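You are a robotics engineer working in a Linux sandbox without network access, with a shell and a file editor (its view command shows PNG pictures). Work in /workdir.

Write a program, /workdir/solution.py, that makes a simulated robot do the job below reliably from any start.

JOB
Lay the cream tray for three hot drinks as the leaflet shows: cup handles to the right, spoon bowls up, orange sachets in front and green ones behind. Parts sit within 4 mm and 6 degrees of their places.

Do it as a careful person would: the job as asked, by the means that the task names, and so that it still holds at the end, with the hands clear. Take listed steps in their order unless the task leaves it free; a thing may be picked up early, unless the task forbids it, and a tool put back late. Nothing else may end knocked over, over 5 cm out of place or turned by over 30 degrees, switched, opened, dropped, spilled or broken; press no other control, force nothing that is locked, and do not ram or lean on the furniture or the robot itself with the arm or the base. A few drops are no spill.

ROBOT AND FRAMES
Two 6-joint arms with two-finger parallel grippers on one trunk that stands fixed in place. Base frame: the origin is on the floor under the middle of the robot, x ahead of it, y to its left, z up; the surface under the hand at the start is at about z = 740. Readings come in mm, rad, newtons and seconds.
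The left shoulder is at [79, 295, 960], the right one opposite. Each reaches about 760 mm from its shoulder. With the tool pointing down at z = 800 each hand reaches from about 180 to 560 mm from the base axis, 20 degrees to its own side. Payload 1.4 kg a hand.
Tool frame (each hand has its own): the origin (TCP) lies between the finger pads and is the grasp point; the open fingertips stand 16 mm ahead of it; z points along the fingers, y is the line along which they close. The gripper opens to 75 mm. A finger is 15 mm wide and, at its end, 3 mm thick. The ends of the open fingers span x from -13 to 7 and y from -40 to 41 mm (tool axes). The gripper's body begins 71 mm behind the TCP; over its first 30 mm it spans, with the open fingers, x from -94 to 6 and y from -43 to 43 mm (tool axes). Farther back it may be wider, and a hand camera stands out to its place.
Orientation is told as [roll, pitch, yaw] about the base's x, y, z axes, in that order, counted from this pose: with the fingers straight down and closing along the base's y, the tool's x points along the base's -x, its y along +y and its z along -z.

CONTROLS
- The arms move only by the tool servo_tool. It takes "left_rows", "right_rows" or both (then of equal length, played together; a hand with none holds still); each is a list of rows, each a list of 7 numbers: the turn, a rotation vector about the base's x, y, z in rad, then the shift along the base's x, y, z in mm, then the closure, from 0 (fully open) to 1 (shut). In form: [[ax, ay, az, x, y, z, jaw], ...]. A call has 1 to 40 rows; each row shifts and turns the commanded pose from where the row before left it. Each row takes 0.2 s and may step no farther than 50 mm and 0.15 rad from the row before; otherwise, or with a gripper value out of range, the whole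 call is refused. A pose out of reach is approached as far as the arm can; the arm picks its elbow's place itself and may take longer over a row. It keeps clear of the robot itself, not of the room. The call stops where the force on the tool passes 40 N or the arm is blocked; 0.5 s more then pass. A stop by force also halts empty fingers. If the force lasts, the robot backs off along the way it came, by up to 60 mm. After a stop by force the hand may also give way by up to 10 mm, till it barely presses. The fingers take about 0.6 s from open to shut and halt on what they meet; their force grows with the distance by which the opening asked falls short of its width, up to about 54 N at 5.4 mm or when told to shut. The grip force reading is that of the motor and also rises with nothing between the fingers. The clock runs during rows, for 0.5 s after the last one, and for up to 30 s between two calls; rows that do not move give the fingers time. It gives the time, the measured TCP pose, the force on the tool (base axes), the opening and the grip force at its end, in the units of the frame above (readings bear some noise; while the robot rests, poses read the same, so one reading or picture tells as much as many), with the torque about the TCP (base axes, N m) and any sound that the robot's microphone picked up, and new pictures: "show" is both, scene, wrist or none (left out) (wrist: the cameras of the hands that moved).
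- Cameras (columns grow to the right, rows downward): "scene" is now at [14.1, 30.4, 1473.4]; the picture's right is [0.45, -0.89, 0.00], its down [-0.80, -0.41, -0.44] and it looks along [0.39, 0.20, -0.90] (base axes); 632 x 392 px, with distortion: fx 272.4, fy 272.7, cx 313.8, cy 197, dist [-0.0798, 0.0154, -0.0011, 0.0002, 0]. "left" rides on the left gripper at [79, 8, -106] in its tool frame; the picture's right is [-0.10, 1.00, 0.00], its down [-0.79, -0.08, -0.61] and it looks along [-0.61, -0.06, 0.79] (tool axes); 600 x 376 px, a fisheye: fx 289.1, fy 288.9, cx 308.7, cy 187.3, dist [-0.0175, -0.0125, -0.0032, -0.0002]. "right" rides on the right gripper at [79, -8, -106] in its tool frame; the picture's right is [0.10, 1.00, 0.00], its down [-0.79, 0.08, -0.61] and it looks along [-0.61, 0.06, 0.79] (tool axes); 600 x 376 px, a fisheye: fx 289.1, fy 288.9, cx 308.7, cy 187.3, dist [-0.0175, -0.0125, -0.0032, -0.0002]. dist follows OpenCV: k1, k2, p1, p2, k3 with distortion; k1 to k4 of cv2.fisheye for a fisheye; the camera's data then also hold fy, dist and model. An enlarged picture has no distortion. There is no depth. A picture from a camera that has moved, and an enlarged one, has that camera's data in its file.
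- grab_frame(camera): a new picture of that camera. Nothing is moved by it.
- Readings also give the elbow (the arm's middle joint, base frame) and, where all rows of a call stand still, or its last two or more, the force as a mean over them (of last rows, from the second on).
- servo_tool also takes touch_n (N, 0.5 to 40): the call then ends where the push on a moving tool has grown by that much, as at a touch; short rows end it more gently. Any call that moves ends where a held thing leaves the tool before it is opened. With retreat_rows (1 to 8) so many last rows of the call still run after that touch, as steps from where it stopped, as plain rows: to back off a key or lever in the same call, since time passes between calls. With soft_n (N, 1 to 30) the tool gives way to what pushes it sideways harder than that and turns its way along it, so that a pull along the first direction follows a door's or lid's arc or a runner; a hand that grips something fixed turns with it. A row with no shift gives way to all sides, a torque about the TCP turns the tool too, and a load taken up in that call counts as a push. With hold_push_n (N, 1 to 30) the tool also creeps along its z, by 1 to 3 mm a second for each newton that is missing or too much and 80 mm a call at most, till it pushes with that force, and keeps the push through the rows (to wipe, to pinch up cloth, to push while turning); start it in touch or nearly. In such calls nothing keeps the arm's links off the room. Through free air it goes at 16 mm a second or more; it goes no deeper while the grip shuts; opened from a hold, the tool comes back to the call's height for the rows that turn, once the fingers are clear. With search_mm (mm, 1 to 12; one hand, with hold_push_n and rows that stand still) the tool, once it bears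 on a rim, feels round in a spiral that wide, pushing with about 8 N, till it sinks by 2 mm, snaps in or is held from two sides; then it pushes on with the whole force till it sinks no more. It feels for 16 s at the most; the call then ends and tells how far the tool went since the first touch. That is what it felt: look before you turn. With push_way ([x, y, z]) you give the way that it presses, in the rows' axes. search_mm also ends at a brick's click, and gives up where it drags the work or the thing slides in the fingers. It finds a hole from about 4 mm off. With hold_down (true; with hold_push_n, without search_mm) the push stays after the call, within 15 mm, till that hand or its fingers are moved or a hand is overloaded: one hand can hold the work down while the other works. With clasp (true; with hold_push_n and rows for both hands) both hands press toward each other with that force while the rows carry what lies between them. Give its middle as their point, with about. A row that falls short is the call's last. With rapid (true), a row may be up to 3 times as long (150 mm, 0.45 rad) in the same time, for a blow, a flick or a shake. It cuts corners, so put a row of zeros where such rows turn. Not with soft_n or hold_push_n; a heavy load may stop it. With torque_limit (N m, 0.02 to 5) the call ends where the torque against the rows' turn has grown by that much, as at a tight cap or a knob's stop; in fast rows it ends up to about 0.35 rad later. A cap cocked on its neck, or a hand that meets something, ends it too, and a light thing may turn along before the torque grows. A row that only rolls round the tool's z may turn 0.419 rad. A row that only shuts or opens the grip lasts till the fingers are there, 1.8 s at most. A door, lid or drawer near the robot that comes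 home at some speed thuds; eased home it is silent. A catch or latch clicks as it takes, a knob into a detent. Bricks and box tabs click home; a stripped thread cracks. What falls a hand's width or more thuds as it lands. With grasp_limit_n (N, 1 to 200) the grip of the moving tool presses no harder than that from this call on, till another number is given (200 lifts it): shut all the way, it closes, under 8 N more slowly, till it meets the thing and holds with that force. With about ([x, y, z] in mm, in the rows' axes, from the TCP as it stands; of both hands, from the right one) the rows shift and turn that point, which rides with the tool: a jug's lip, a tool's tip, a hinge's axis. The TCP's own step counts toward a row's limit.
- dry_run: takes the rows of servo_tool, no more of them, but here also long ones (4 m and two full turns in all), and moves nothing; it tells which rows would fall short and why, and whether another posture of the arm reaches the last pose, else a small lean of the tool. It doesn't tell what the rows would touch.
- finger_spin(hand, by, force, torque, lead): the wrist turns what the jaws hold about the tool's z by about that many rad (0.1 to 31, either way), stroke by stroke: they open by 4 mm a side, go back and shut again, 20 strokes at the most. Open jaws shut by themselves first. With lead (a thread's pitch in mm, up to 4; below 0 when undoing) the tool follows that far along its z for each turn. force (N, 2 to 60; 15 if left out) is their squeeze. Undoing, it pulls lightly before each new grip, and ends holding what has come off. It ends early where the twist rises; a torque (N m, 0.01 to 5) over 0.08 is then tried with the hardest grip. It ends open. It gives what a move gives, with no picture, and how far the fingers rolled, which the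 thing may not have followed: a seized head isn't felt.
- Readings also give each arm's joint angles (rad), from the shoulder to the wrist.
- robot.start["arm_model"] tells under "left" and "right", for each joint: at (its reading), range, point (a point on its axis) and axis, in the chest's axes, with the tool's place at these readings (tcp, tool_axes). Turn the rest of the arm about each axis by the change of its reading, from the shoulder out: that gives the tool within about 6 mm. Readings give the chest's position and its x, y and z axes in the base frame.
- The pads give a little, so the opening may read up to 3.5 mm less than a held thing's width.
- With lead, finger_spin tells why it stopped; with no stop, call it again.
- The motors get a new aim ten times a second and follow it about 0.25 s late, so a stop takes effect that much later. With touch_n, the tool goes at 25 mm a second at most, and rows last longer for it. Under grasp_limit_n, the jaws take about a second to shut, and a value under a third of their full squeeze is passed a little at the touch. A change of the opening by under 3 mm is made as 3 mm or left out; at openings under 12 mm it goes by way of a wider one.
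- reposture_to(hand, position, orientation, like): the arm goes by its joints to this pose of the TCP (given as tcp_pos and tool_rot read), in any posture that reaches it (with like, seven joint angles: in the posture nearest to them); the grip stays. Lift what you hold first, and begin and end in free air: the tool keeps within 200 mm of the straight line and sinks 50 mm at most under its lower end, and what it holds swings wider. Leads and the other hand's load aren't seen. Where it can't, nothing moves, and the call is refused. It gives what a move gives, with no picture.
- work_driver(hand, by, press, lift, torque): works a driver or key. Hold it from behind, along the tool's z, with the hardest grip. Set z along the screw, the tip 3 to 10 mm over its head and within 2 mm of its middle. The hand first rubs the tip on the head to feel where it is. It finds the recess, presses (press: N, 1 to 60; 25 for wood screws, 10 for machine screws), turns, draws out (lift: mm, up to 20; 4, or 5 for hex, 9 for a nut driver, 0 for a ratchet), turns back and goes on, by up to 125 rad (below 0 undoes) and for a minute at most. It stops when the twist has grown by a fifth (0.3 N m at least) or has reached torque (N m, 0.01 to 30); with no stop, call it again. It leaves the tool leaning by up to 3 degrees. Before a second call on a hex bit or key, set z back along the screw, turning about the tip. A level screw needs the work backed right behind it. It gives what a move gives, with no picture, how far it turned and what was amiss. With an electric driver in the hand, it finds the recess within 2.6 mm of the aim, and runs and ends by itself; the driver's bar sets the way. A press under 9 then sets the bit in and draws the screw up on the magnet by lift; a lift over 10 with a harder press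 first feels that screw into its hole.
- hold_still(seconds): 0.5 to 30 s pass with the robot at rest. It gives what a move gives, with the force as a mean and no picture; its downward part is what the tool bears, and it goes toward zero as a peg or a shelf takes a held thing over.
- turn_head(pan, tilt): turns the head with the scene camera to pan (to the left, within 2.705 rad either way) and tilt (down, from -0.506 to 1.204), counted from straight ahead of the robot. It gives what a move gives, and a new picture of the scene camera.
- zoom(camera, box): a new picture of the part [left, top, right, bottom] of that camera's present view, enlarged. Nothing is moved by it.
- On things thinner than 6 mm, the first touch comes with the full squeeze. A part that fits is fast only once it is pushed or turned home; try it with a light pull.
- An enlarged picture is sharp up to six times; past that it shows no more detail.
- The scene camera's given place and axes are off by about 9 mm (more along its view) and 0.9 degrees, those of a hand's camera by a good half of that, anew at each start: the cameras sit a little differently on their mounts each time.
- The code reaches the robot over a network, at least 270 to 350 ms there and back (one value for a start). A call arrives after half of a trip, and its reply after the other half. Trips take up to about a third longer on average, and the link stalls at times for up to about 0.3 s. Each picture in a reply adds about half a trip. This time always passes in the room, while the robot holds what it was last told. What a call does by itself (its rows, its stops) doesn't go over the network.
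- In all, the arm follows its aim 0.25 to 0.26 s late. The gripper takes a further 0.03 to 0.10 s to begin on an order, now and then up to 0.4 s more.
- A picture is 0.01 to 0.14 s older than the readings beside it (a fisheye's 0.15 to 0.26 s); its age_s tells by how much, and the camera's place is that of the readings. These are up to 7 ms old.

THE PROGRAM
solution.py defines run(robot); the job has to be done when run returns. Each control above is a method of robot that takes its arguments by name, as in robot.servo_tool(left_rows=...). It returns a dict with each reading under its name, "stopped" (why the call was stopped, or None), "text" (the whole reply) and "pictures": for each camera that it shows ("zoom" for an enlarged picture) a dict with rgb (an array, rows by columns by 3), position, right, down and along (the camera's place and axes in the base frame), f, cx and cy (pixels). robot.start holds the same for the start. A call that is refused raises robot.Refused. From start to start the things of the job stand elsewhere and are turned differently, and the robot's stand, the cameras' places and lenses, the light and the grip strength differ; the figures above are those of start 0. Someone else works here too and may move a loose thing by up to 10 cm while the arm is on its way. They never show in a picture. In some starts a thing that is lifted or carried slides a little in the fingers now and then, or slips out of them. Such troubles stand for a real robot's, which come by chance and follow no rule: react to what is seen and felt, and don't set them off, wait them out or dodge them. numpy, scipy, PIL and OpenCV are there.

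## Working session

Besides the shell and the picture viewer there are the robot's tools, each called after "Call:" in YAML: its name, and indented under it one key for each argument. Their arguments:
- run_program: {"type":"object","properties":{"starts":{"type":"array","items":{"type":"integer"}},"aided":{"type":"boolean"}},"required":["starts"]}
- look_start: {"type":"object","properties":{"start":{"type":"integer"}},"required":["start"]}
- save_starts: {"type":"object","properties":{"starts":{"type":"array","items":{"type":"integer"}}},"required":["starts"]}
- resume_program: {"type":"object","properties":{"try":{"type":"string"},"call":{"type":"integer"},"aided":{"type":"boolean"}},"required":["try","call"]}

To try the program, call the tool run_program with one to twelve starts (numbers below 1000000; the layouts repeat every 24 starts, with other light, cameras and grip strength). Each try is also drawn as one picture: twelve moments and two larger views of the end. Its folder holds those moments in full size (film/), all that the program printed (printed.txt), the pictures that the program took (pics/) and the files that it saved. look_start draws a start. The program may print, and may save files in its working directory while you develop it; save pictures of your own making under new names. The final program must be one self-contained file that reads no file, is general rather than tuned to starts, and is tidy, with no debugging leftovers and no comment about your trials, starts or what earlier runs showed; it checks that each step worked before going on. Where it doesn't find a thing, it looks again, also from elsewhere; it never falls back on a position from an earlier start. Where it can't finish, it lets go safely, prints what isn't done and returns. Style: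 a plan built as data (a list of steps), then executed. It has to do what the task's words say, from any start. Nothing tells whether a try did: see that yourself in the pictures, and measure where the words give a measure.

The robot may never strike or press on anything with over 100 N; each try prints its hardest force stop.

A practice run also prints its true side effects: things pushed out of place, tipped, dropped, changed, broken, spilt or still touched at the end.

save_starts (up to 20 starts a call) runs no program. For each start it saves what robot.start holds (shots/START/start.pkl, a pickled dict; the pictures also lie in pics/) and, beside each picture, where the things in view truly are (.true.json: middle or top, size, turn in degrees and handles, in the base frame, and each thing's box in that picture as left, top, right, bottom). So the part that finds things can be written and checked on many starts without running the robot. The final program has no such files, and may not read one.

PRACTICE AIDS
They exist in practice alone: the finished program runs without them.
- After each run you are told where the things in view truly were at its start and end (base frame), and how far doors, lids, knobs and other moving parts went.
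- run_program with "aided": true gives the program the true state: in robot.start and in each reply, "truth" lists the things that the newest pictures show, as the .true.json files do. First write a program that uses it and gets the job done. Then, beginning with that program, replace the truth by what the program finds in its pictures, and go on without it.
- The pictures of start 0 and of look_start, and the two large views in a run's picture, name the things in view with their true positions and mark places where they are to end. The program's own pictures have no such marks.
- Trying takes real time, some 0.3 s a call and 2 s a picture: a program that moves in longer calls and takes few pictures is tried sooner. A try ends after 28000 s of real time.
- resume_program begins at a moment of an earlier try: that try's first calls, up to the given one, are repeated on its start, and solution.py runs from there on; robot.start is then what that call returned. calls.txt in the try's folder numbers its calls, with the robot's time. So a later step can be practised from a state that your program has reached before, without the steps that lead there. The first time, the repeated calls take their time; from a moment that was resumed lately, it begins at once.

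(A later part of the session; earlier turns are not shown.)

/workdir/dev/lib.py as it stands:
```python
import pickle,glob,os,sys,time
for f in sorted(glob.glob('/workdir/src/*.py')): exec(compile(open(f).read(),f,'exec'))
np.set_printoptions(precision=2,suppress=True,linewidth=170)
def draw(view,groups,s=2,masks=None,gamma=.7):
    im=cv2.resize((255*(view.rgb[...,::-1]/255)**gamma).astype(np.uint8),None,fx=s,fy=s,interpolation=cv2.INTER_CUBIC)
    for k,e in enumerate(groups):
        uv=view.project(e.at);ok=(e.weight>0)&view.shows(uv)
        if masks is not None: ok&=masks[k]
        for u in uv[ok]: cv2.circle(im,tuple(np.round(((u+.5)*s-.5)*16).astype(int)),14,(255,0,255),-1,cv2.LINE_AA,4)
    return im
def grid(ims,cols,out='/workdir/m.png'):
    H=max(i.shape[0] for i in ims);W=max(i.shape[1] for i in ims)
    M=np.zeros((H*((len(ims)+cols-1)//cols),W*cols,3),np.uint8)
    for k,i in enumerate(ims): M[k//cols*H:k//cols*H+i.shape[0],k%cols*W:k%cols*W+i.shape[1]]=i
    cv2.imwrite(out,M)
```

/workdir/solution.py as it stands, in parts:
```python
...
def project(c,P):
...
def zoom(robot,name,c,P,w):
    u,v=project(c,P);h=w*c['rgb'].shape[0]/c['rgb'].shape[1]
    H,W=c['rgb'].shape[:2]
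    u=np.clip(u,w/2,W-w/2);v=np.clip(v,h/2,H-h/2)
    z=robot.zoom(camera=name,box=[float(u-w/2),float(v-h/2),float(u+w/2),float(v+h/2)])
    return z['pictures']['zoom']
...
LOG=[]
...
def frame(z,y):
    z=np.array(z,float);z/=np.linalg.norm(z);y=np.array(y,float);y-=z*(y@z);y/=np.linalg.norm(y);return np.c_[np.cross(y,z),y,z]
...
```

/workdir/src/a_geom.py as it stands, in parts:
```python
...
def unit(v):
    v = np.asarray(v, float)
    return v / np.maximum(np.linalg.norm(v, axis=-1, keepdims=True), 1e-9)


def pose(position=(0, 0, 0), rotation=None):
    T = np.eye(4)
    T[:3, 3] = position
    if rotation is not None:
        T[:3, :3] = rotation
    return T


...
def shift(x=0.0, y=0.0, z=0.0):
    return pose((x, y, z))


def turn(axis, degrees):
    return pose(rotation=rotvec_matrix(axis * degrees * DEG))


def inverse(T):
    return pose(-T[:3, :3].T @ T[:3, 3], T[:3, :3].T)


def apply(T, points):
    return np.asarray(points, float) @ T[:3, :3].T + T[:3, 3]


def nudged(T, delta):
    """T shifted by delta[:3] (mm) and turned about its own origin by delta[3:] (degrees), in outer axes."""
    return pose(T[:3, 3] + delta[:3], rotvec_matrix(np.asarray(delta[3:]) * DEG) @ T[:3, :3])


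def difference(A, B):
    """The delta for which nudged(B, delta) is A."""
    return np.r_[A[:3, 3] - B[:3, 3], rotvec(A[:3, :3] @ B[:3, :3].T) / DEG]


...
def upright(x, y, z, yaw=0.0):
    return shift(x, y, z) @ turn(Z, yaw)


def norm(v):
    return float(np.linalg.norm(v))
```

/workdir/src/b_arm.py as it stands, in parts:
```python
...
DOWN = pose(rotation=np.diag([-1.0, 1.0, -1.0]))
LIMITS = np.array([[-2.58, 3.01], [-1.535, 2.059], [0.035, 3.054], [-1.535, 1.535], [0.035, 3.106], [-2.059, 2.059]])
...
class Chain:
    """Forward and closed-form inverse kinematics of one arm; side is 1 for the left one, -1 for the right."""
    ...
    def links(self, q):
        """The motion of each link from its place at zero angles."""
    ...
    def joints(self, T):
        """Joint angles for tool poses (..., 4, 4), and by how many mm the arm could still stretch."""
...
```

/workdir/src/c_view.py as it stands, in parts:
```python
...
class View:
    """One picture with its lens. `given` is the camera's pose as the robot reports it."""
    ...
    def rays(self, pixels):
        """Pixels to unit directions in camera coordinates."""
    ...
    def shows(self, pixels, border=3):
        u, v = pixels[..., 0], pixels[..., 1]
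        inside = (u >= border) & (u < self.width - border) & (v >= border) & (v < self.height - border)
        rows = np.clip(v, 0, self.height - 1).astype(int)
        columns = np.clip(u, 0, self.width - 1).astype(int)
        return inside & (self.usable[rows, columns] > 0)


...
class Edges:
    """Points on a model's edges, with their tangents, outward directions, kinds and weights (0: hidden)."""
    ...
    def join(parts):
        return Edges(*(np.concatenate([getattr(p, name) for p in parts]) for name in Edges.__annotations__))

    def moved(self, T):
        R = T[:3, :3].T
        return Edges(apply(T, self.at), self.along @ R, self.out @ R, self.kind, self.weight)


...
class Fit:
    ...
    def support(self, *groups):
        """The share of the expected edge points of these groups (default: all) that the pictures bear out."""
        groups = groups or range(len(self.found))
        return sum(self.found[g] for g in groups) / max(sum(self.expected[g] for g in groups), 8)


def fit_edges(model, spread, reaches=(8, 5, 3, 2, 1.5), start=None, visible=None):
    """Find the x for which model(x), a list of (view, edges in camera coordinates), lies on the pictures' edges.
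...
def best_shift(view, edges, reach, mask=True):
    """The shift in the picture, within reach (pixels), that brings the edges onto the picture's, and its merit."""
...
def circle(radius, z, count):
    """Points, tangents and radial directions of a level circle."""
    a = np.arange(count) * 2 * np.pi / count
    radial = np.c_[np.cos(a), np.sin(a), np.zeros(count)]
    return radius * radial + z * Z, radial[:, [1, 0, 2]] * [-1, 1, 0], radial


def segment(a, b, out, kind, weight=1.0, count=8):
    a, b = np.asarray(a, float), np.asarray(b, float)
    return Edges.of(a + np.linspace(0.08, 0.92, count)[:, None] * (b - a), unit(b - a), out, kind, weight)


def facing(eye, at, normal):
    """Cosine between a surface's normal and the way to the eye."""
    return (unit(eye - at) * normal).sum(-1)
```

```bash
cd /workdir; cat >> src/b_arm.py <<'E'

# The readings come from the motors. What lies between them and the true hand is estimated from the hand camera:
# joint offsets, place of the arm's base, camera mount, sag under weight, backlash, and a rest that fades with motion.
OFFSET, BASE, MOUNT, SAG, BACKLASH, REST = (slice(6 * i, 6 * i + 6) for i in range(6))
ERROR_MEAN = np.r_[np.zeros(18), 0, 0.02, 0.09, 0.35, 0.3, 0, -.09, -.05, 0, -.05, -.11, -.12, np.zeros(6)]
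REST_SPREAD = np.array([0.7, 0.7, 0.6, 0.12, 0.12, 0.14])
ERROR_SPREAD = np.r_[1.0, 1.2, 1.2, 2.5, 2.0, 2.5, 12, 12, 5, 0.6, 0.7, 0.8, 5, 5, 5, 0.2, 0.15, 0.2,
                     1e-3, 0.05, 0.08, 0.25, 0.4, 0.1, np.full(6, 0.04), REST_SPREAD]
LINK_MASSES = ((1, (80, 0, 1090), 1.2), (2, (50, 0, 1350), 1.0), (3, (0, 0, 1520), 0.45), (4, (20, -10, 1543), 0.4),
               (5, (25, -80, 1543), 0.7))
FULL_OPENING = 75.0


class Trouble(Exception):
    """Something did not go as planned."""


class Arm:
    """One arm: its readings, the estimate of where its hand truly is, and its motions."""

    def __init__(self, robot, name):
        self.robot, self.name = robot, name
        self.side = 1 if name == "left" else -1
        self.chain = Chain(self.side)
        s = self.side
        self.drawn_mount = pose((79.5, 8 * s, -106), Rotation.from_matrix(
            np.array([[-.098 * s, .995, 0], [-.788, -.078 * s, -.611], [-.608, -.06 * s, .792]]).T).as_matrix())
        self.errors, self.covariance = ERROR_MEAN.copy(), np.diag(ERROR_SPREAD ** 2)
        self.q, self.play = None, np.zeros(6)
        self.read(robot.start)
        self.command = self.reading.copy()
        self.closure = 1 - self.width / FULL_OPENING
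        self.force_limit = None
        self.held, self.grasp = None, None

    def read(self, reply):
        name = self.name
        rotation = Rotation.from_euler("xyz", reply[name + "_tool_rot"]).as_matrix()
        self.reading = pose(reply[name + "_tcp_pos"], rotation) @ DOWN
        self.width = float(reply[name + "_grip_width"])
        self.force = np.array(reply[name + "_wrist_force"], float)
        q = np.delete(np.array(reply[name + "_joint angles"], float), 2)
        if self.q is not None:
            self.play = np.clip(self.play + (q - self.q) / 0.004, -1, 1)
            keep = np.ones(len(self.errors))
            keep[REST] = np.exp(-norm(q - self.q) / 0.6)
            self.errors *= keep
            self.covariance *= np.outer(keep, keep)
            self.covariance[REST, REST] += np.diag((1 - keep[REST] ** 2) * REST_SPREAD ** 2)
        self.q = q

    def weight_torques(self, q):
        moves, chain = self.chain.links(q), self.chain
        torques = np.zeros(6)
        for link, centre, mass in LINK_MASSES:
            at = apply(moves[link], np.multiply(centre, [1, self.side, 1]) + 300 * self.side * Y)
            for j in range(1, link + 1):
                lever, axis = (at - apply(moves[j], chain.points[j])) / 1000, moves[j][:3, :3] @ chain.axes[j]
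                torques[j] += 9.81 * mass * (axis[1] * lever[0] - axis[0] * lever[1])
        return torques

    def true_pose(self, reading, q, errors=None, torques=None):
        """Where the tool truly is when the motors read this pose and these angles."""
        e = self.errors if errors is None else errors
        torques = self.weight_torques(q) if torques is None else torques
        bent = q + DEG * (e[OFFSET] + e[SAG] * torques + e[BACKLASH] * self.play)
        base = shift(60, 300 * self.side, 960)
        T = nudged(base, e[BASE]) @ inverse(base) @ self.chain.tool(bent) @ inverse(self.chain.tool(q)) @ reading
        return nudged(T, e[REST])

    @property
    def tool(self):
        return self.true_pose(self.reading, self.q)

    @property
    def mount(self):
        return nudged(self.drawn_mount, self.errors[MOUNT])

    def as_read(self, target):
        """The pose that the motors read when the tool truly is at the target."""
        T = target
        for _ in range(3):
            T = T @ inverse(self.true_pose(T, self.chain.joints(T)[0])) @ target
        return T

    def camera_belief(self):
        """The camera's estimated pose, and how it depends on the error parameters."""
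        torques = self.weight_torques(self.q)

        def camera(e):
            return self.true_pose(self.reading, self.q, e, torques) @ nudged(self.drawn_mount, e[MOUNT])
        C = camera(self.errors)
        steps = 0.01 * np.eye(len(self.errors))
        return C, np.array([difference(camera(self.errors + d), C) / 0.01 for d in steps]).T

    def learn(self, jacobian, mean, covariance):
        """Take in what a fit found about a quantity that depends on the error parameters as the jacobian tells."""
        before = jacobian @ self.covariance @ jacobian.T
        gain = self.covariance @ jacobian.T @ np.linalg.inv(before)
        self.errors = self.errors + gain @ mean
        self.covariance = self.covariance - gain @ (before - covariance) @ gain.T

    def play_rows(self, commands, rest=1, **options):
        """Lead the commanded pose through these poses, one row each. Returns why it was cut short, if it was."""
        commands = list(commands)
        commands += [commands[-1] if commands else self.command] * rest
        for first in range(0, len(commands), 40):
            rows = []
            for T in commands[first:first + 40]:
                d = difference(T, self.command)
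                rows.append([float(v) for v in (*d[3:] * DEG, *d[:3], self.closure)])
                self.command = T
            reply = self.robot.servo_tool(**{self.name + "_rows": rows}, **options)
            self.read(reply)
            short = [v for k, v in reply.items() if k.startswith(self.name + " hand") and isinstance(v, str)]
            if reply["stopped"] or short:
                self.command = self.reading.copy()
                return reply["stopped"] or short[0]
        return None

    def follow(self, path, pace=30.0, rest=1, keep_lead=False, **options):
        """Go along true tool poses at up to pace mm a row, easing in and out."""
        lead = difference(self.command, self.aim) if keep_lead else np.zeros(6)
        poses = [self.command] + [nudged(self.as_read(T), lead) for T in path]
        gaps = [difference(b, a) for a, b in zip(poses, poses[1:])]
        angles = self.chain.joints(np.array(poses))[0]
        lengths = [max(norm(d[:3]), 4.5 * norm(d[3:]), 200 * np.abs(a).max(), 1e-6)
                   for d, a in zip(gaps, np.diff(angles, axis=0))]
        marks = np.r_[0, np.cumsum(lengths)]
        count = 1
        while True:
            speed = np.minimum(1, np.minimum(np.arange(1, count + 1), np.arange(count, 0, -1)) / 3)
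            if speed.sum() * pace >= marks[-1]:
                break
            count += 1
        commands = []
        for s in np.cumsum(speed) / speed.sum() * marks[-1]:
            i = min(np.searchsorted(marks, s) - 1, len(gaps) - 1)
            commands.append(nudged(poses[i], gaps[i] * (s - marks[i]) / lengths[i]))
        self.aim = self.as_read(path[-1])
        return self.play_rows(commands, rest, **options)

    def settle(self, target, point=(0, 0, 0), within=0.6, degrees=0.7, tries=6):
        """The joints stick: push the command on until this point of the tool is at its place. Returns the miss."""
        at = shift(*point)
        for attempt in range(tries + 1):
            miss = difference(target @ at, self.tool @ at)
            if attempt == tries or (norm(miss[:3]) < within and norm(miss[3:]) < degrees):
                break
            step = np.r_[np.clip(0.8 * miss[:3], -4, 4), np.clip(0.8 * miss[3:], -1.5, 1.5)]
            if self.play_rows([nudged(self.command @ at, step) @ inverse(at)]):
                break
        self.aim = self.as_read(target)
        return miss

    def open_to(self, width, rest=3):
        self.closure = float(np.clip(1 - width / FULL_OPENING, 0, 1))
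        self.play_rows([], rest)

    def squeeze(self, newtons):
        self.closure = 1.0
        self.play_rows([], 6, grasp_limit_n=newtons)

E
cat > src/d_models.py <<'E'

# ------------------------------------------------------------------ shapes of the things

TABLE, MAT = 740.0, 749.0
TRAY_FLOOR, RACK_TOP = 4.6, 38.0
SAUCER_RINGS = {"red": (-61.7, 128.0), "green": (-61.7, 0.0), "blue": (-61.7, -128.0)}
HOLDER_RING = (72.3, 148.7)
POT_RINGS = {"white": (75.3, -92.15), "yellow": (75.3, -158.15)}
RINGS = ([(*at, 32.5, 35.5, 2.1) for at in SAUCER_RINGS.values()] + [(*HOLDER_RING, 37.6, 40.2, 6.2)]
         + [(*at, 28.6, 31.4, 6.1) for at in POT_RINGS.values()])
RACK, RACK_HALF, SLOT_HALF, SLOT_PITCH = (72.3, 21.0), (43.8, 71.9), (7.55, 32.5), (27.0, 35.0)


def rectangle(centre, half, z):
    """The four sides of a level rectangle: both ends, the outward direction and the half length."""
    for out, along, a, b in ((X, Y, *half), (-X, Y, *half), (Y, X, *half[::-1]), (-Y, X, *half[::-1])):
        middle = np.array([*centre, z]) + out * a
        yield middle - along * b, middle + along * b, out, b


def slot_centres(centre):
    return [(centre[0] + i * SLOT_PITCH[0], centre[1] + j * SLOT_PITCH[1]) for i in (-1, 0, 1) for j in (1, -1)]


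def tray_edges(eye):
    parts = []
    for x, y, inner, outer, height in RINGS:
        for radius, way in ((outer, 1), (inner, -1)):
            at, along, radial = circle(radius, TRAY_FLOOR, 32)
            at = at + [x, y, 0]
            top = facing(eye, at, way * radial) < 0
            parts.append(Edges.of(at + np.outer(top, Z) * height, along, way * radial, DARK, np.where(top, 1, .5)))
    for a, b, out, _ in rectangle(RACK, RACK_HALF, RACK_TOP):
        front = facing(eye, a, out) > 0
        drop = (TRAY_FLOOR - RACK_TOP) * Z * front
        parts.append(segment(a + drop, b + drop, out, DARK, .5 if front else 1, 16))
    for centre in slot_centres(RACK):
        parts += [segment(a, b, out, DARK, 1, 7 if half > 20 else 2) for a, b, out, half in
                  rectangle(centre, SLOT_HALF, RACK_TOP)]
    for a, b, out, _ in rectangle((0, 0), (127.6, 197.8), 17.7):
        rim = segment(a, b, out, BRIGHT, 0.7, 30)
        bulge = unit(np.cross(rim.along, eye - rim.at))
        rim.at = rim.at + 2.0 * bulge * np.sign(bulge @ out)[:, None]
        rim.weight = rim.weight * (facing(eye, rim.at, out) < 0.05)
        parts.append(rim)
    return Edges.join(parts)


def finger_edges(width):
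    """The outline of both fingers as the hand's camera sees it, in the tool frame."""
    parts = []
    for s in (1, -1):
        def at(x, y, z):
            return np.array([x, s * (width / 2 + y), z])
        parts += [segment(at(6, 2.96, 13), at(6, 7.5, -12.4), s * Y, DARK, 1, 14),
                  segment(at(6, 7.5, -12.4), at(6, 23.4, -50.6), s * Y, DARK, 1, 20),
                  segment(at(6, 23.4, -53), at(6, 23.4, -63), s * Y, DARK, 1, 5),
                  segment(at(6, .8, 14.3), at(6, 2, 14.3), Z, DARK, 1, 3),
                  segment(at(5, .23, 15), at(-5, .23, 15), -s * Y, DARK, width > 35, 5),
                  segment(at(-6, .23, 14), at(-15, -.1, 3), -s * Y, DARK, width > 35, 6),
                  segment(at(-15, -.1, 3), at(-46, 2, -31), -s * Y, DARK, width > 35, 14)]
    return Edges.join(parts)

E
cat > dev/x_geo.py <<'E'
import pickle
np.set_printoptions(precision=2,suppress=True,linewidth=170)
def tool(head,lean=0,roll=0): return turn(Z,head)@turn(Y,-lean)@turn(Z,roll)@DOWN
GP=np.array([[x,y,z] for x,yy,z in [(6,41,16),(-6,41,16),(-92,62,-53),(6,62,-53),(-95,42,-89),(83,25,-135),(98,25,-119),(83,25,-103),(-75,30,-145),(-15,30,-145),(-44,50,-166),(-110,20,-166),(10,20,-166)] for y in (-yy,yy)],float)
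def okk(a,T):
    q,s=a.chain.joints(a.as_read(T));return s>4 and (q>LIMITS[:,0]+.05).all() and (q<LIMITS[:,1]-.05).all()
def jpath(a,T):
    q0=a.chain.joints(a.tool)[0];q1=a.chain.joints(T)[0]
    return [a.chain.tool(q0+(q1-q0)*t) for t in np.linspace(0,1,10)[1:]]
def hmask(v,a):
    for s in (1,-1):
        P=np.array([[x,s*(a.width/2+y),z] for x,ys,z in ((7,(-.5,4),17),(-7,(-.5,4),17),(7,(0,25),-51),(-47,(0,15),-30),(7,(-40,25),-68),(-92,(-40,25),-55)) for y in ys])
        for Q in (P[:8],P[4:]):cv2.fillConvexPoly(v.usable,cv2.convexHull(v.project(apply(inverse(a.mount),Q)).astype(np.int32)),0)
def rackvis(eye,E):
    d=eye-E.at+1e-9;lo=np.array([RACK[0]-RACK_HALF[0],RACK[1]-RACK_HALF[1],0])+.5;hi=np.array([RACK[0]+RACK_HALF[0],RACK[1]+RACK_HALF[1],38])-.5
    t0=(lo-E.at)/d;t1=(hi-E.at)/d;tn=np.minimum(t0,t1).max(1);tf=np.maximum(t0,t1).min(1);E.weight=E.weight*~((tf>tn)&(tf>0));return E
def look(robot,a,TT,fingers=False):
    pic=robot.grab_frame(camera=a.name)['pictures'][a.name];v=View(pic)
    if fingers:
        E=finger_edges(a.width);M=a.mount;x0=np.zeros(6)
        if a.covariance[12,12]>4:
            sh,_=best_shift(v,E.moved(inverse(M)),30);x0[:3]=M[:3,:3]@np.r_[-sh*.42,0]
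        f=fit_edges(lambda x:[(v,E.moved(inverse(nudged(M,x))))],a.covariance[MOUNT,MOUNT],start=x0)
        a.learn(np.eye(36)[MOUNT],f.x,f.covariance);print('fingers',f.x,f.support())
    hmask(v,a);C,J=a.camera_belief();S=J@a.covariance@J.T;sd=np.sqrt(np.diag(S))
    eye=apply(inverse(TT),C[:3,3]);E=rackvis(eye,tray_edges(eye)).moved(TT);x0=np.zeros(6);reaches=(8,5,3,2,1.5)
    if sd[3:].max()>.6:
        Ec=E.moved(inverse(C));sh,m=best_shift(v,Ec,40);uv=v.project(Ec.at);c=uv[v.shows(uv)].mean(0)
        p,q=v.rays([c+sh,c]);x0[3:]=C[:3,:3]@np.cross(p,q)/DEG;reaches=(12,12,8)+reaches
    f=fit_edges(lambda x:[(v,E.moved(inverse(nudged(C,x))))],S,reaches,x0)
    print(a.name,'look',f.x,'prior',sd,round(f.support(),2),f.expected)
    if f.support()>.5 and f.expected[0]>60:a.learn(J,f.x,f.covariance)
    return v,pic
def zoomat(robot,name,v,C,P,radius):
    Pc=apply(inverse(C),P);u=v.project(Pc);r=radius/norm(Pc)*v.focal[0]
    b=[max(0,u[0]-r),max(0,u[1]-r),min(v.width,u[0]+r),min(v.height,u[1]+r)]
    return robot.zoom(camera=name,box=[float(x) for x in b])['pictures']['zoom']
def run(robot):
    L,R=Arm(robot,'left'),Arm(robot,'right');rng=np.random.default_rng(1);LOG=[]
    tx,ty=466,186;TT=upright(tx,ty,749)
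    park={'left':shift(200,600,1000)@tool(65),'right':shift(200,-600,1000)@tool(-65)}
    def go(a,T): 
        r=a.follow(jpath(a,T),rest=2)
        if r:print('STOP',r)
    def aim(a,Rm,P,dist,up=15):
        C=Rm@a.mount;return shift(*(np.array(P,float)-C[:3,:3]@[0,-np.sin(up*DEG),np.cos(up*DEG)]*dist-C[:3,3]))@Rm
    targets={'left':[('holder',[703,494,790],60,815),('gsaucer',[531,476,760],70,785),('bsaucer',[277,480,760],70,785),('wpot',[297,660,770],50,805),('lid',[285,125,762],70,790)],
             'right':[('box',[544,-126,800],90,845),('spoon',[532,-246,815],80,880),('gcup',[313,-202,780],65,810),('ypot',[492,-363,765],50,805)]}
    go(R,park['right'])
    for a in (L,R):
        go(a,shift(350,300*a.side,980)@tool(0,10))
        for k,(P,hd,ln,rl) in enumerate([((0,0),0,0,0),((0,0),0,10,-60),((0,-40),0,0,60),((0,60),-20,25,30),((20,-60),0,25,-20)] if a is L else [((0,-80),50,0,0),((0,-80),40,10,50),((0,-100),40,0,-50),((0,-100),50,30,0),((0,-80),40,30,60)]):
            T=aim(a,tool(hd,ln,rl),[tx+P[0],ty+P[1],755],290)
            if not okk(a,T) or apply(T,GP)[:,2].min()<840:print('skip');continue
            go(a,T);look(robot,a,TT,True)
            if k in(1,2,3):
                for i in range(5):print('   settle',a.settle(T,tries=1,within=0))
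        for name,P,rad,top in targets[a.name]:
            dirs=[]
            for trial in range(3000):
                if len(dirs)>=5:break
                T=aim(a,tool(rng.uniform(-120,120),rng.uniform(0,60),rng.uniform(-120,120)),P,rng.uniform(150,260),rng.uniform(10,25))
                d=unit((T@a.mount)[:3,3]-P);G=apply(T,GP)
                if any(d@e>.86 for e in dirs) or (len(dirs)==0 and d[2]<.85 and trial<1000) or (len(dirs) in(1,2) and d[2]>.55 and trial<2000):continue
                def clear(G):
                    lim=np.full(len(G),800.);lim[(G[:,1]<30)&(G[:,1]>-430)]=830;lim[(G[:,1]<-10)&(G[:,1]>-330)&(G[:,0]>420)]=895;lim[(G[:,1]>400)&(G[:,0]>620)]=840;lim[(G[:,1]>580)&(G[:,0]<380)]=815
                    return (G[:,2]>lim).all() and not ((G[:,0]>tx+150)&(abs(G[:,1]-ty)<250)).any() and not ((G[:,0]<190)&(G[:,2]<950)).any()
                if not clear(G) or not okk(a,T):continue
                via=shift(*(T[:3,3]*[.8,1,0]+[0,0,980]))@tool(np.degrees(np.arctan2(T[1,3]-300*a.side,T[0,3])),15)
                p1=jpath(a,T)
                if not all(clear(apply(S,GP)) for S in p1):
                    q0=a.chain.joints(via)[0];q1=a.chain.joints(T)[0]
                    if not okk(a,via) or not all(clear(apply(S,GP)) for S in jpath(a,via)+[a.chain.tool(q0+(q1-q0)*t) for t in np.linspace(0,1,10)]):continue
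                    go(a,via)
                go(a,T);v,pic=look(robot,a,TT);dirs.append(d);C=a.tool@a.mount
                LOG.append(dict(name=name,cam=C,pic=pic,zoom=zoomat(robot,a.name,v,C,P,rad),mount=a.mount))
        print(a.errors.reshape(6,6))
        go(a,shift(*(a.tool[:3,3]*[.8,1,0]+[0,0,1000]))@tool(np.degrees(np.arctan2(a.tool[1,3]-300*a.side,a.tool[0,3])),15));go(a,park[a.name])
    r=robot.turn_head(pan=.35,tilt=1.0);v=View(r['pictures']['scene']);LOG.append(dict(name='scene',pic=r['pictures']['scene'],truth=r.get('truth')))
    for P,rad in (([tx,ty,760],260),([tx+40,ty+100,760],130),([tx+40,ty-100,760],130)):LOG.append(dict(name='scenetray',zoom=zoomat(robot,'scene',v,v.given,P,rad)))
    for h in targets:
        for name,P,rad,top in targets[h]:LOG.append(dict(name='s_'+name,zoom=zoomat(robot,'scene',v,v.given,P,rad*1.2)))
    pickle.dump(LOG,open('log.pkl','wb'))
E
cat src/*.py dev/x_geo.py > solution.py; python3 - <<'E'
exec(open('/workdir/dev/lib.py').read())
v=View(dict(pickle.load(open('shots/1/start.pkl','rb'))['pictures']['scene']))
for n,u,z in (('wpot',(718-632,185),790),('wlid',(915-632,229),760),('ylid',(950-632,236),760)):
    d=v.given[:3,:3]@v.rays([u])[0];print(n,v.given[:3,3]+d*(z-v.given[2,3])/d[2])
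import json
p=json.load(open('runs/004_start1/pics/003_scene.json'));p['rgb']=np.zeros((392,632,3));v=View(p);d=v.given[:3,:3]@v.rays([(534,234)])[0];print(v.given[:3,3]+d*(770-v.given[2,3])/d[2])
E
```

```text
wpot [288.78 617.2  790.  ]
wlid [287.73 136.86 760.  ]
ylid [287.02  56.84 760.  ]
[ 517.44 -375.43  770.  ]
```

```bash
cd /workdir && ls && wc -l src/*.py dev/*.py && cat src/a_geom.py src/b_arm.py
```

```text
dev
m.png
m0.png
m1.png
m2.png
m3.png
mont.py
pics
runs
shots
solution.py
src
start0
summ.py
   80 src/a_geom.py
  216 src/b_arm.py
  226 src/c_view.py
   63 src/d_models.py
   35 dev/armfit.py
   93 dev/base0.py
   55 dev/fingercal.py
   29 dev/kin0.py
   15 dev/lib.py
   14 dev/t.py
   74 dev/traycal.py
   83 dev/x_geo.py
  983 total
from dataclasses import dataclass, field
from itertools import product

import cv2
import numpy as np
from scipy.spatial.transform import Rotation

# ------------------------------------------------------------------ geometry
# Poses are 4 x 4 matrices, lengths are in mm.

X, Y, Z = np.eye(3)
DEG = np.pi / 180


def unit(v):
    v = np.asarray(v, float)
    return v / np.maximum(np.linalg.norm(v, axis=-1, keepdims=True), 1e-9)


def pose(position=(0, 0, 0), rotation=None):
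    T = np.eye(4)
    T[:3, 3] = position
    if rotation is not None:
        T[:3, :3] = rotation
    return T


def rotvec_matrix(v):
    return cv2.Rodrigues(np.asarray(v, float))[0]


def rotvec(R):
    return Rotation.from_matrix(R[:3, :3]).as_rotvec()


def shift(x=0.0, y=0.0, z=0.0):
    return pose((x, y, z))


def turn(axis, degrees):
    return pose(rotation=rotvec_matrix(axis * degrees * DEG))


def inverse(T):
    return pose(-T[:3, :3].T @ T[:3, 3], T[:3, :3].T)


def apply(T, points):
    return np.asarray(points, float) @ T[:3, :3].T + T[:3, 3]


def nudged(T, delta):
    """T shifted by delta[:3] (mm) and turned about its own origin by delta[3:] (degrees), in outer axes."""
    return pose(T[:3, 3] + delta[:3], rotvec_matrix(np.asarray(delta[3:]) * DEG) @ T[:3, :3])


def difference(A, B):
    """The delta for which nudged(B, delta) is A."""
    return np.r_[A[:3, 3] - B[:3, 3], rotvec(A[:3, :3] @ B[:3, :3].T) / DEG]


def yaw_of(T):
    return np.arctan2(T[1, 0] - T[0, 1], T[0, 0] + T[1, 1]) / DEG


def tilt_of(T):
    return np.arccos(np.clip(T[2, 2], -1, 1)) / DEG


def wrap(degrees, period=360.0):
    return (degrees + period / 2) % period - period / 2


def upright(x, y, z, yaw=0.0):
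    return shift(x, y, z) @ turn(Z, yaw)


def norm(v):
    return float(np.linalg.norm(v))


# ------------------------------------------------------------------ arm kinematics

DOWN = pose(rotation=np.diag([-1.0, 1.0, -1.0]))
LIMITS = np.array([[-2.58, 3.01], [-1.535, 2.059], [0.035, 3.054], [-1.535, 1.535], [0.035, 3.106], [-2.059, 2.059]])
UPPER_ARM, FOREARM, FOREARM_BEND, WRIST_LINK = 264.0, np.hypot(60, 245), np.arctan2(60, 245), 74.0
WRIST_IN_TOOL = np.array([-44.0, 0.0, -166.3])


class Chain:
    """Forward and closed-form inverse kinematics of one arm; side is 1 for the left one, -1 for the right."""

    def __init__(self, side):
        self.side = side
        self.points = np.array([[60, 0, 919], [80, 0, 960], [80, 0, 1224], [20, 0, 1469], [20, 0, 1543],
                                [20, 0, 1543]]) + 300.0 * side * Y
        self.axes = np.array([-side * Z, Y, Y, Y, -side * X, Y])
        self.rest = pose((64, 133.7 * side, 1543), np.array([X, -side * Z, side * Y]))

    def links(self, q):
        """The motion of each link from its place at zero angles."""
        T, moves = np.eye(4), []
        for point, axis, angle in zip(self.points, self.axes, q):
            R = rotvec_matrix(axis * angle)
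            T = T @ pose(point - R @ point, R)
            moves.append(T)
        return moves

    def tool(self, q):
        return self.links(q)[-1] @ self.rest

    def joints(self, T):
        """Joint angles for tool poses (..., 4, 4), and by how many mm the arm could still stretch."""
        R, s = T[..., :3, :3], self.side
        wrist = T[..., :3, 3] + R @ WRIST_IN_TOOL - [60, 300 * s, 960]
        heading = np.arctan2(wrist[..., 1], wrist[..., 0])
        out = np.stack([np.cos(heading), np.sin(heading), 0 * heading], -1)
        across = np.cross(Z, out)
        z = R[..., 2]
        z_out = (z * out).sum(-1)
        pitch = np.arctan2(z_out, z[..., 2]) % (2 * np.pi)
        yaw = np.arctan2(np.hypot(z_out, z[..., 2]), -s * (z * across).sum(-1))
        r = (wrist * out).sum(-1) - 20 - WRIST_LINK * np.sin(pitch)
        h = wrist[..., 2] - WRIST_LINK * np.cos(pitch)
        span = np.hypot(r, h)
        bend = np.arccos(np.clip((span ** 2 - UPPER_ARM ** 2 - FOREARM ** 2) / (2 * UPPER_ARM * FOREARM), -1, 1))
        shoulder = np.arctan2(r, h) - np.arctan2(FOREARM * np.sin(bend), UPPER_ARM + FOREARM * np.cos(bend))
        elbow = bend + FOREARM_BEND
        x0 = np.cos(pitch)[..., None] * out - np.sin(pitch)[..., None] * Z
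        roll = -s * np.arctan2((R[..., 0] * np.cross(z, x0)).sum(-1), (R[..., 0] * x0).sum(-1))
        return (np.stack([-s * heading, shoulder, elbow, pitch - shoulder - elbow, yaw, roll], -1),
                UPPER_ARM + FOREARM - span)


# The readings come from the motors. What lies between them and the true hand is estimated from the hand camera:
# joint offsets, place of the arm's base, camera mount, sag under weight, backlash, and a rest that fades with motion.
OFFSET, BASE, MOUNT, SAG, BACKLASH, REST = (slice(6 * i, 6 * i + 6) for i in range(6))
ERROR_MEAN = np.r_[np.zeros(18), 0, 0.02, 0.09, 0.35, 0.3, 0, -.09, -.05, 0, -.05, -.11, -.12, np.zeros(6)]
REST_SPREAD = np.array([0.7, 0.7, 0.6, 0.12, 0.12, 0.14])
ERROR_SPREAD = np.r_[1.0, 1.2, 1.2, 2.5, 2.0, 2.5, 12, 12, 5, 0.6, 0.7, 0.8, 5, 5, 5, 0.2, 0.15, 0.2,
                     1e-3, 0.05, 0.08, 0.25, 0.4, 0.1, np.full(6, 0.04), REST_SPREAD]
LINK_MASSES = ((1, (80, 0, 1090), 1.2), (2, (50, 0, 1350), 1.0), (3, (0, 0, 1520), 0.45), (4, (20, -10, 1543), 0.4),
               (5, (25, -80, 1543), 0.7))
FULL_OPENING = 75.0


class Trouble(Exception):
    """Something did not go as planned."""


class Arm:
    """One arm: its readings, the estimate of where its hand truly is, and its motions."""

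    def __init__(self, robot, name):
        self.robot, self.name = robot, name
        self.side = 1 if name == "left" else -1
        self.chain = Chain(self.side)
        s = self.side
        self.drawn_mount = pose((79.5, 8 * s, -106), Rotation.from_matrix(
            np.array([[-.098 * s, .995, 0], [-.788, -.078 * s, -.611], [-.608, -.06 * s, .792]]).T).as_matrix())
        self.errors, self.covariance = ERROR_MEAN.copy(), np.diag(ERROR_SPREAD ** 2)
        self.q, self.play = None, np.zeros(6)
        self.read(robot.start)
        self.command = self.reading.copy()
        self.closure = 1 - self.width / FULL_OPENING
        self.force_limit = None
        self.held, self.grasp = None, None

    def read(self, reply):
        name = self.name
        rotation = Rotation.from_euler("xyz", reply[name + "_tool_rot"]).as_matrix()
        self.reading = pose(reply[name + "_tcp_pos"], rotation) @ DOWN
        self.width = float(reply[name + "_grip_width"])
        self.force = np.array(reply[name + "_wrist_force"], float)
        q = np.delete(np.array(reply[name + "_joint angles"], float), 2)
        if self.q is not None:
            self.play = np.clip(self.play + (q - self.q) / 0.004, -1, 1)
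            keep = np.ones(len(self.errors))
            keep[REST] = np.exp(-norm(q - self.q) / 0.6)
            self.errors *= keep
            self.covariance *= np.outer(keep, keep)
            self.covariance[REST, REST] += np.diag((1 - keep[REST] ** 2) * REST_SPREAD ** 2)
        self.q = q

    def weight_torques(self, q):
        moves, chain = self.chain.links(q), self.chain
        torques = np.zeros(6)
        for link, centre, mass in LINK_MASSES:
            at = apply(moves[link], np.multiply(centre, [1, self.side, 1]) + 300 * self.side * Y)
            for j in range(1, link + 1):
                lever, axis = (at - apply(moves[j], chain.points[j])) / 1000, moves[j][:3, :3] @ chain.axes[j]
                torques[j] += 9.81 * mass * (axis[1] * lever[0] - axis[0] * lever[1])
        return torques

    def true_pose(self, reading, q, errors=None, torques=None):
        """Where the tool truly is when the motors read this pose and these angles."""
        e = self.errors if errors is None else errors
        torques = self.weight_torques(q) if torques is None else torques
        bent = q + DEG * (e[OFFSET] + e[SAG] * torques + e[BACKLASH] * self.play)
        base = shift(60, 300 * self.side, 960)
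        T = nudged(base, e[BASE]) @ inverse(base) @ self.chain.tool(bent) @ inverse(self.chain.tool(q)) @ reading
        return nudged(T, e[REST])

    @property
    def tool(self):
        return self.true_pose(self.reading, self.q)

    @property
    def mount(self):
        return nudged(self.drawn_mount, self.errors[MOUNT])

    def as_read(self, target):
        """The pose that the motors read when the tool truly is at the target."""
        T = target
        for _ in range(3):
            T = T @ inverse(self.true_pose(T, self.chain.joints(T)[0])) @ target
        return T

    def camera_belief(self):
        """The camera's estimated pose, and how it depends on the error parameters."""
        torques = self.weight_torques(self.q)

        def camera(e):
            return self.true_pose(self.reading, self.q, e, torques) @ nudged(self.drawn_mount, e[MOUNT])
        C = camera(self.errors)
        steps = 0.01 * np.eye(len(self.errors))
        return C, np.array([difference(camera(self.errors + d), C) / 0.01 for d in steps]).T

    def learn(self, jacobian, mean, covariance):
        """Take in what a fit found about a quantity that depends on the error parameters as the jacobian tells."""
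        before = jacobian @ self.covariance @ jacobian.T
        gain = self.covariance @ jacobian.T @ np.linalg.inv(before)
        self.errors = self.errors + gain @ mean
        self.covariance = self.covariance - gain @ (before - covariance) @ gain.T

    def play_rows(self, commands, rest=1, **options):
        """Lead the commanded pose through these poses, one row each. Returns why it was cut short, if it was."""
        commands = list(commands)
        commands += [commands[-1] if commands else self.command] * rest
        for first in range(0, len(commands), 40):
            rows = []
            for T in commands[first:first + 40]:
                d = difference(T, self.command)
                rows.append([float(v) for v in (*d[3:] * DEG, *d[:3], self.closure)])
                self.command = T
            reply = self.robot.servo_tool(**{self.name + "_rows": rows}, **options)
            self.read(reply)
            short = [v for k, v in reply.items() if k.startswith(self.name + " hand") and isinstance(v, str)]
            if reply["stopped"] or short:
                self.command = self.reading.copy()
                return reply["stopped"] or short[0]
        return None

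    def follow(self, path, pace=30.0, rest=1, keep_lead=False, **options):
        """Go along true tool poses at up to pace mm a row, easing in and out."""
        lead = difference(self.command, self.aim) if keep_lead else np.zeros(6)
        poses = [self.command] + [nudged(self.as_read(T), lead) for T in path]
        gaps = [difference(b, a) for a, b in zip(poses, poses[1:])]
        angles = self.chain.joints(np.array(poses))[0]
        lengths = [max(norm(d[:3]), 4.5 * norm(d[3:]), 200 * np.abs(a).max(), 1e-6)
                   for d, a in zip(gaps, np.diff(angles, axis=0))]
        marks = np.r_[0, np.cumsum(lengths)]
        count = 1
        while True:
            speed = np.minimum(1, np.minimum(np.arange(1, count + 1), np.arange(count, 0, -1)) / 3)
            if speed.sum() * pace >= marks[-1]:
                break
            count += 1
        commands = []
        for s in np.cumsum(speed) / speed.sum() * marks[-1]:
            i = min(np.searchsorted(marks, s) - 1, len(gaps) - 1)
            commands.append(nudged(poses[i], gaps[i] * (s - marks[i]) / lengths[i]))
        self.aim = self.as_read(path[-1])
        return self.play_rows(commands, rest, **options)

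    def settle(self, target, point=(0, 0, 0), within=0.6, degrees=0.7, tries=6):
        """The joints stick: push the command on until this point of the tool is at its place. Returns the miss."""
        at = shift(*point)
        for attempt in range(tries + 1):
            miss = difference(target @ at, self.tool @ at)
            if attempt == tries or (norm(miss[:3]) < within and norm(miss[3:]) < degrees):
                break
            step = np.r_[np.clip(0.8 * miss[:3], -4, 4), np.clip(0.8 * miss[3:], -1.5, 1.5)]
            if self.play_rows([nudged(self.command @ at, step) @ inverse(at)]):
                break
        self.aim = self.as_read(target)
        return miss

    def open_to(self, width, rest=3):
        self.closure = float(np.clip(1 - width / FULL_OPENING, 0, 1))
        self.play_rows([], rest)

    def squeeze(self, newtons):
        self.closure = 1.0
        self.play_rows([], 6, grasp_limit_n=newtons)
```

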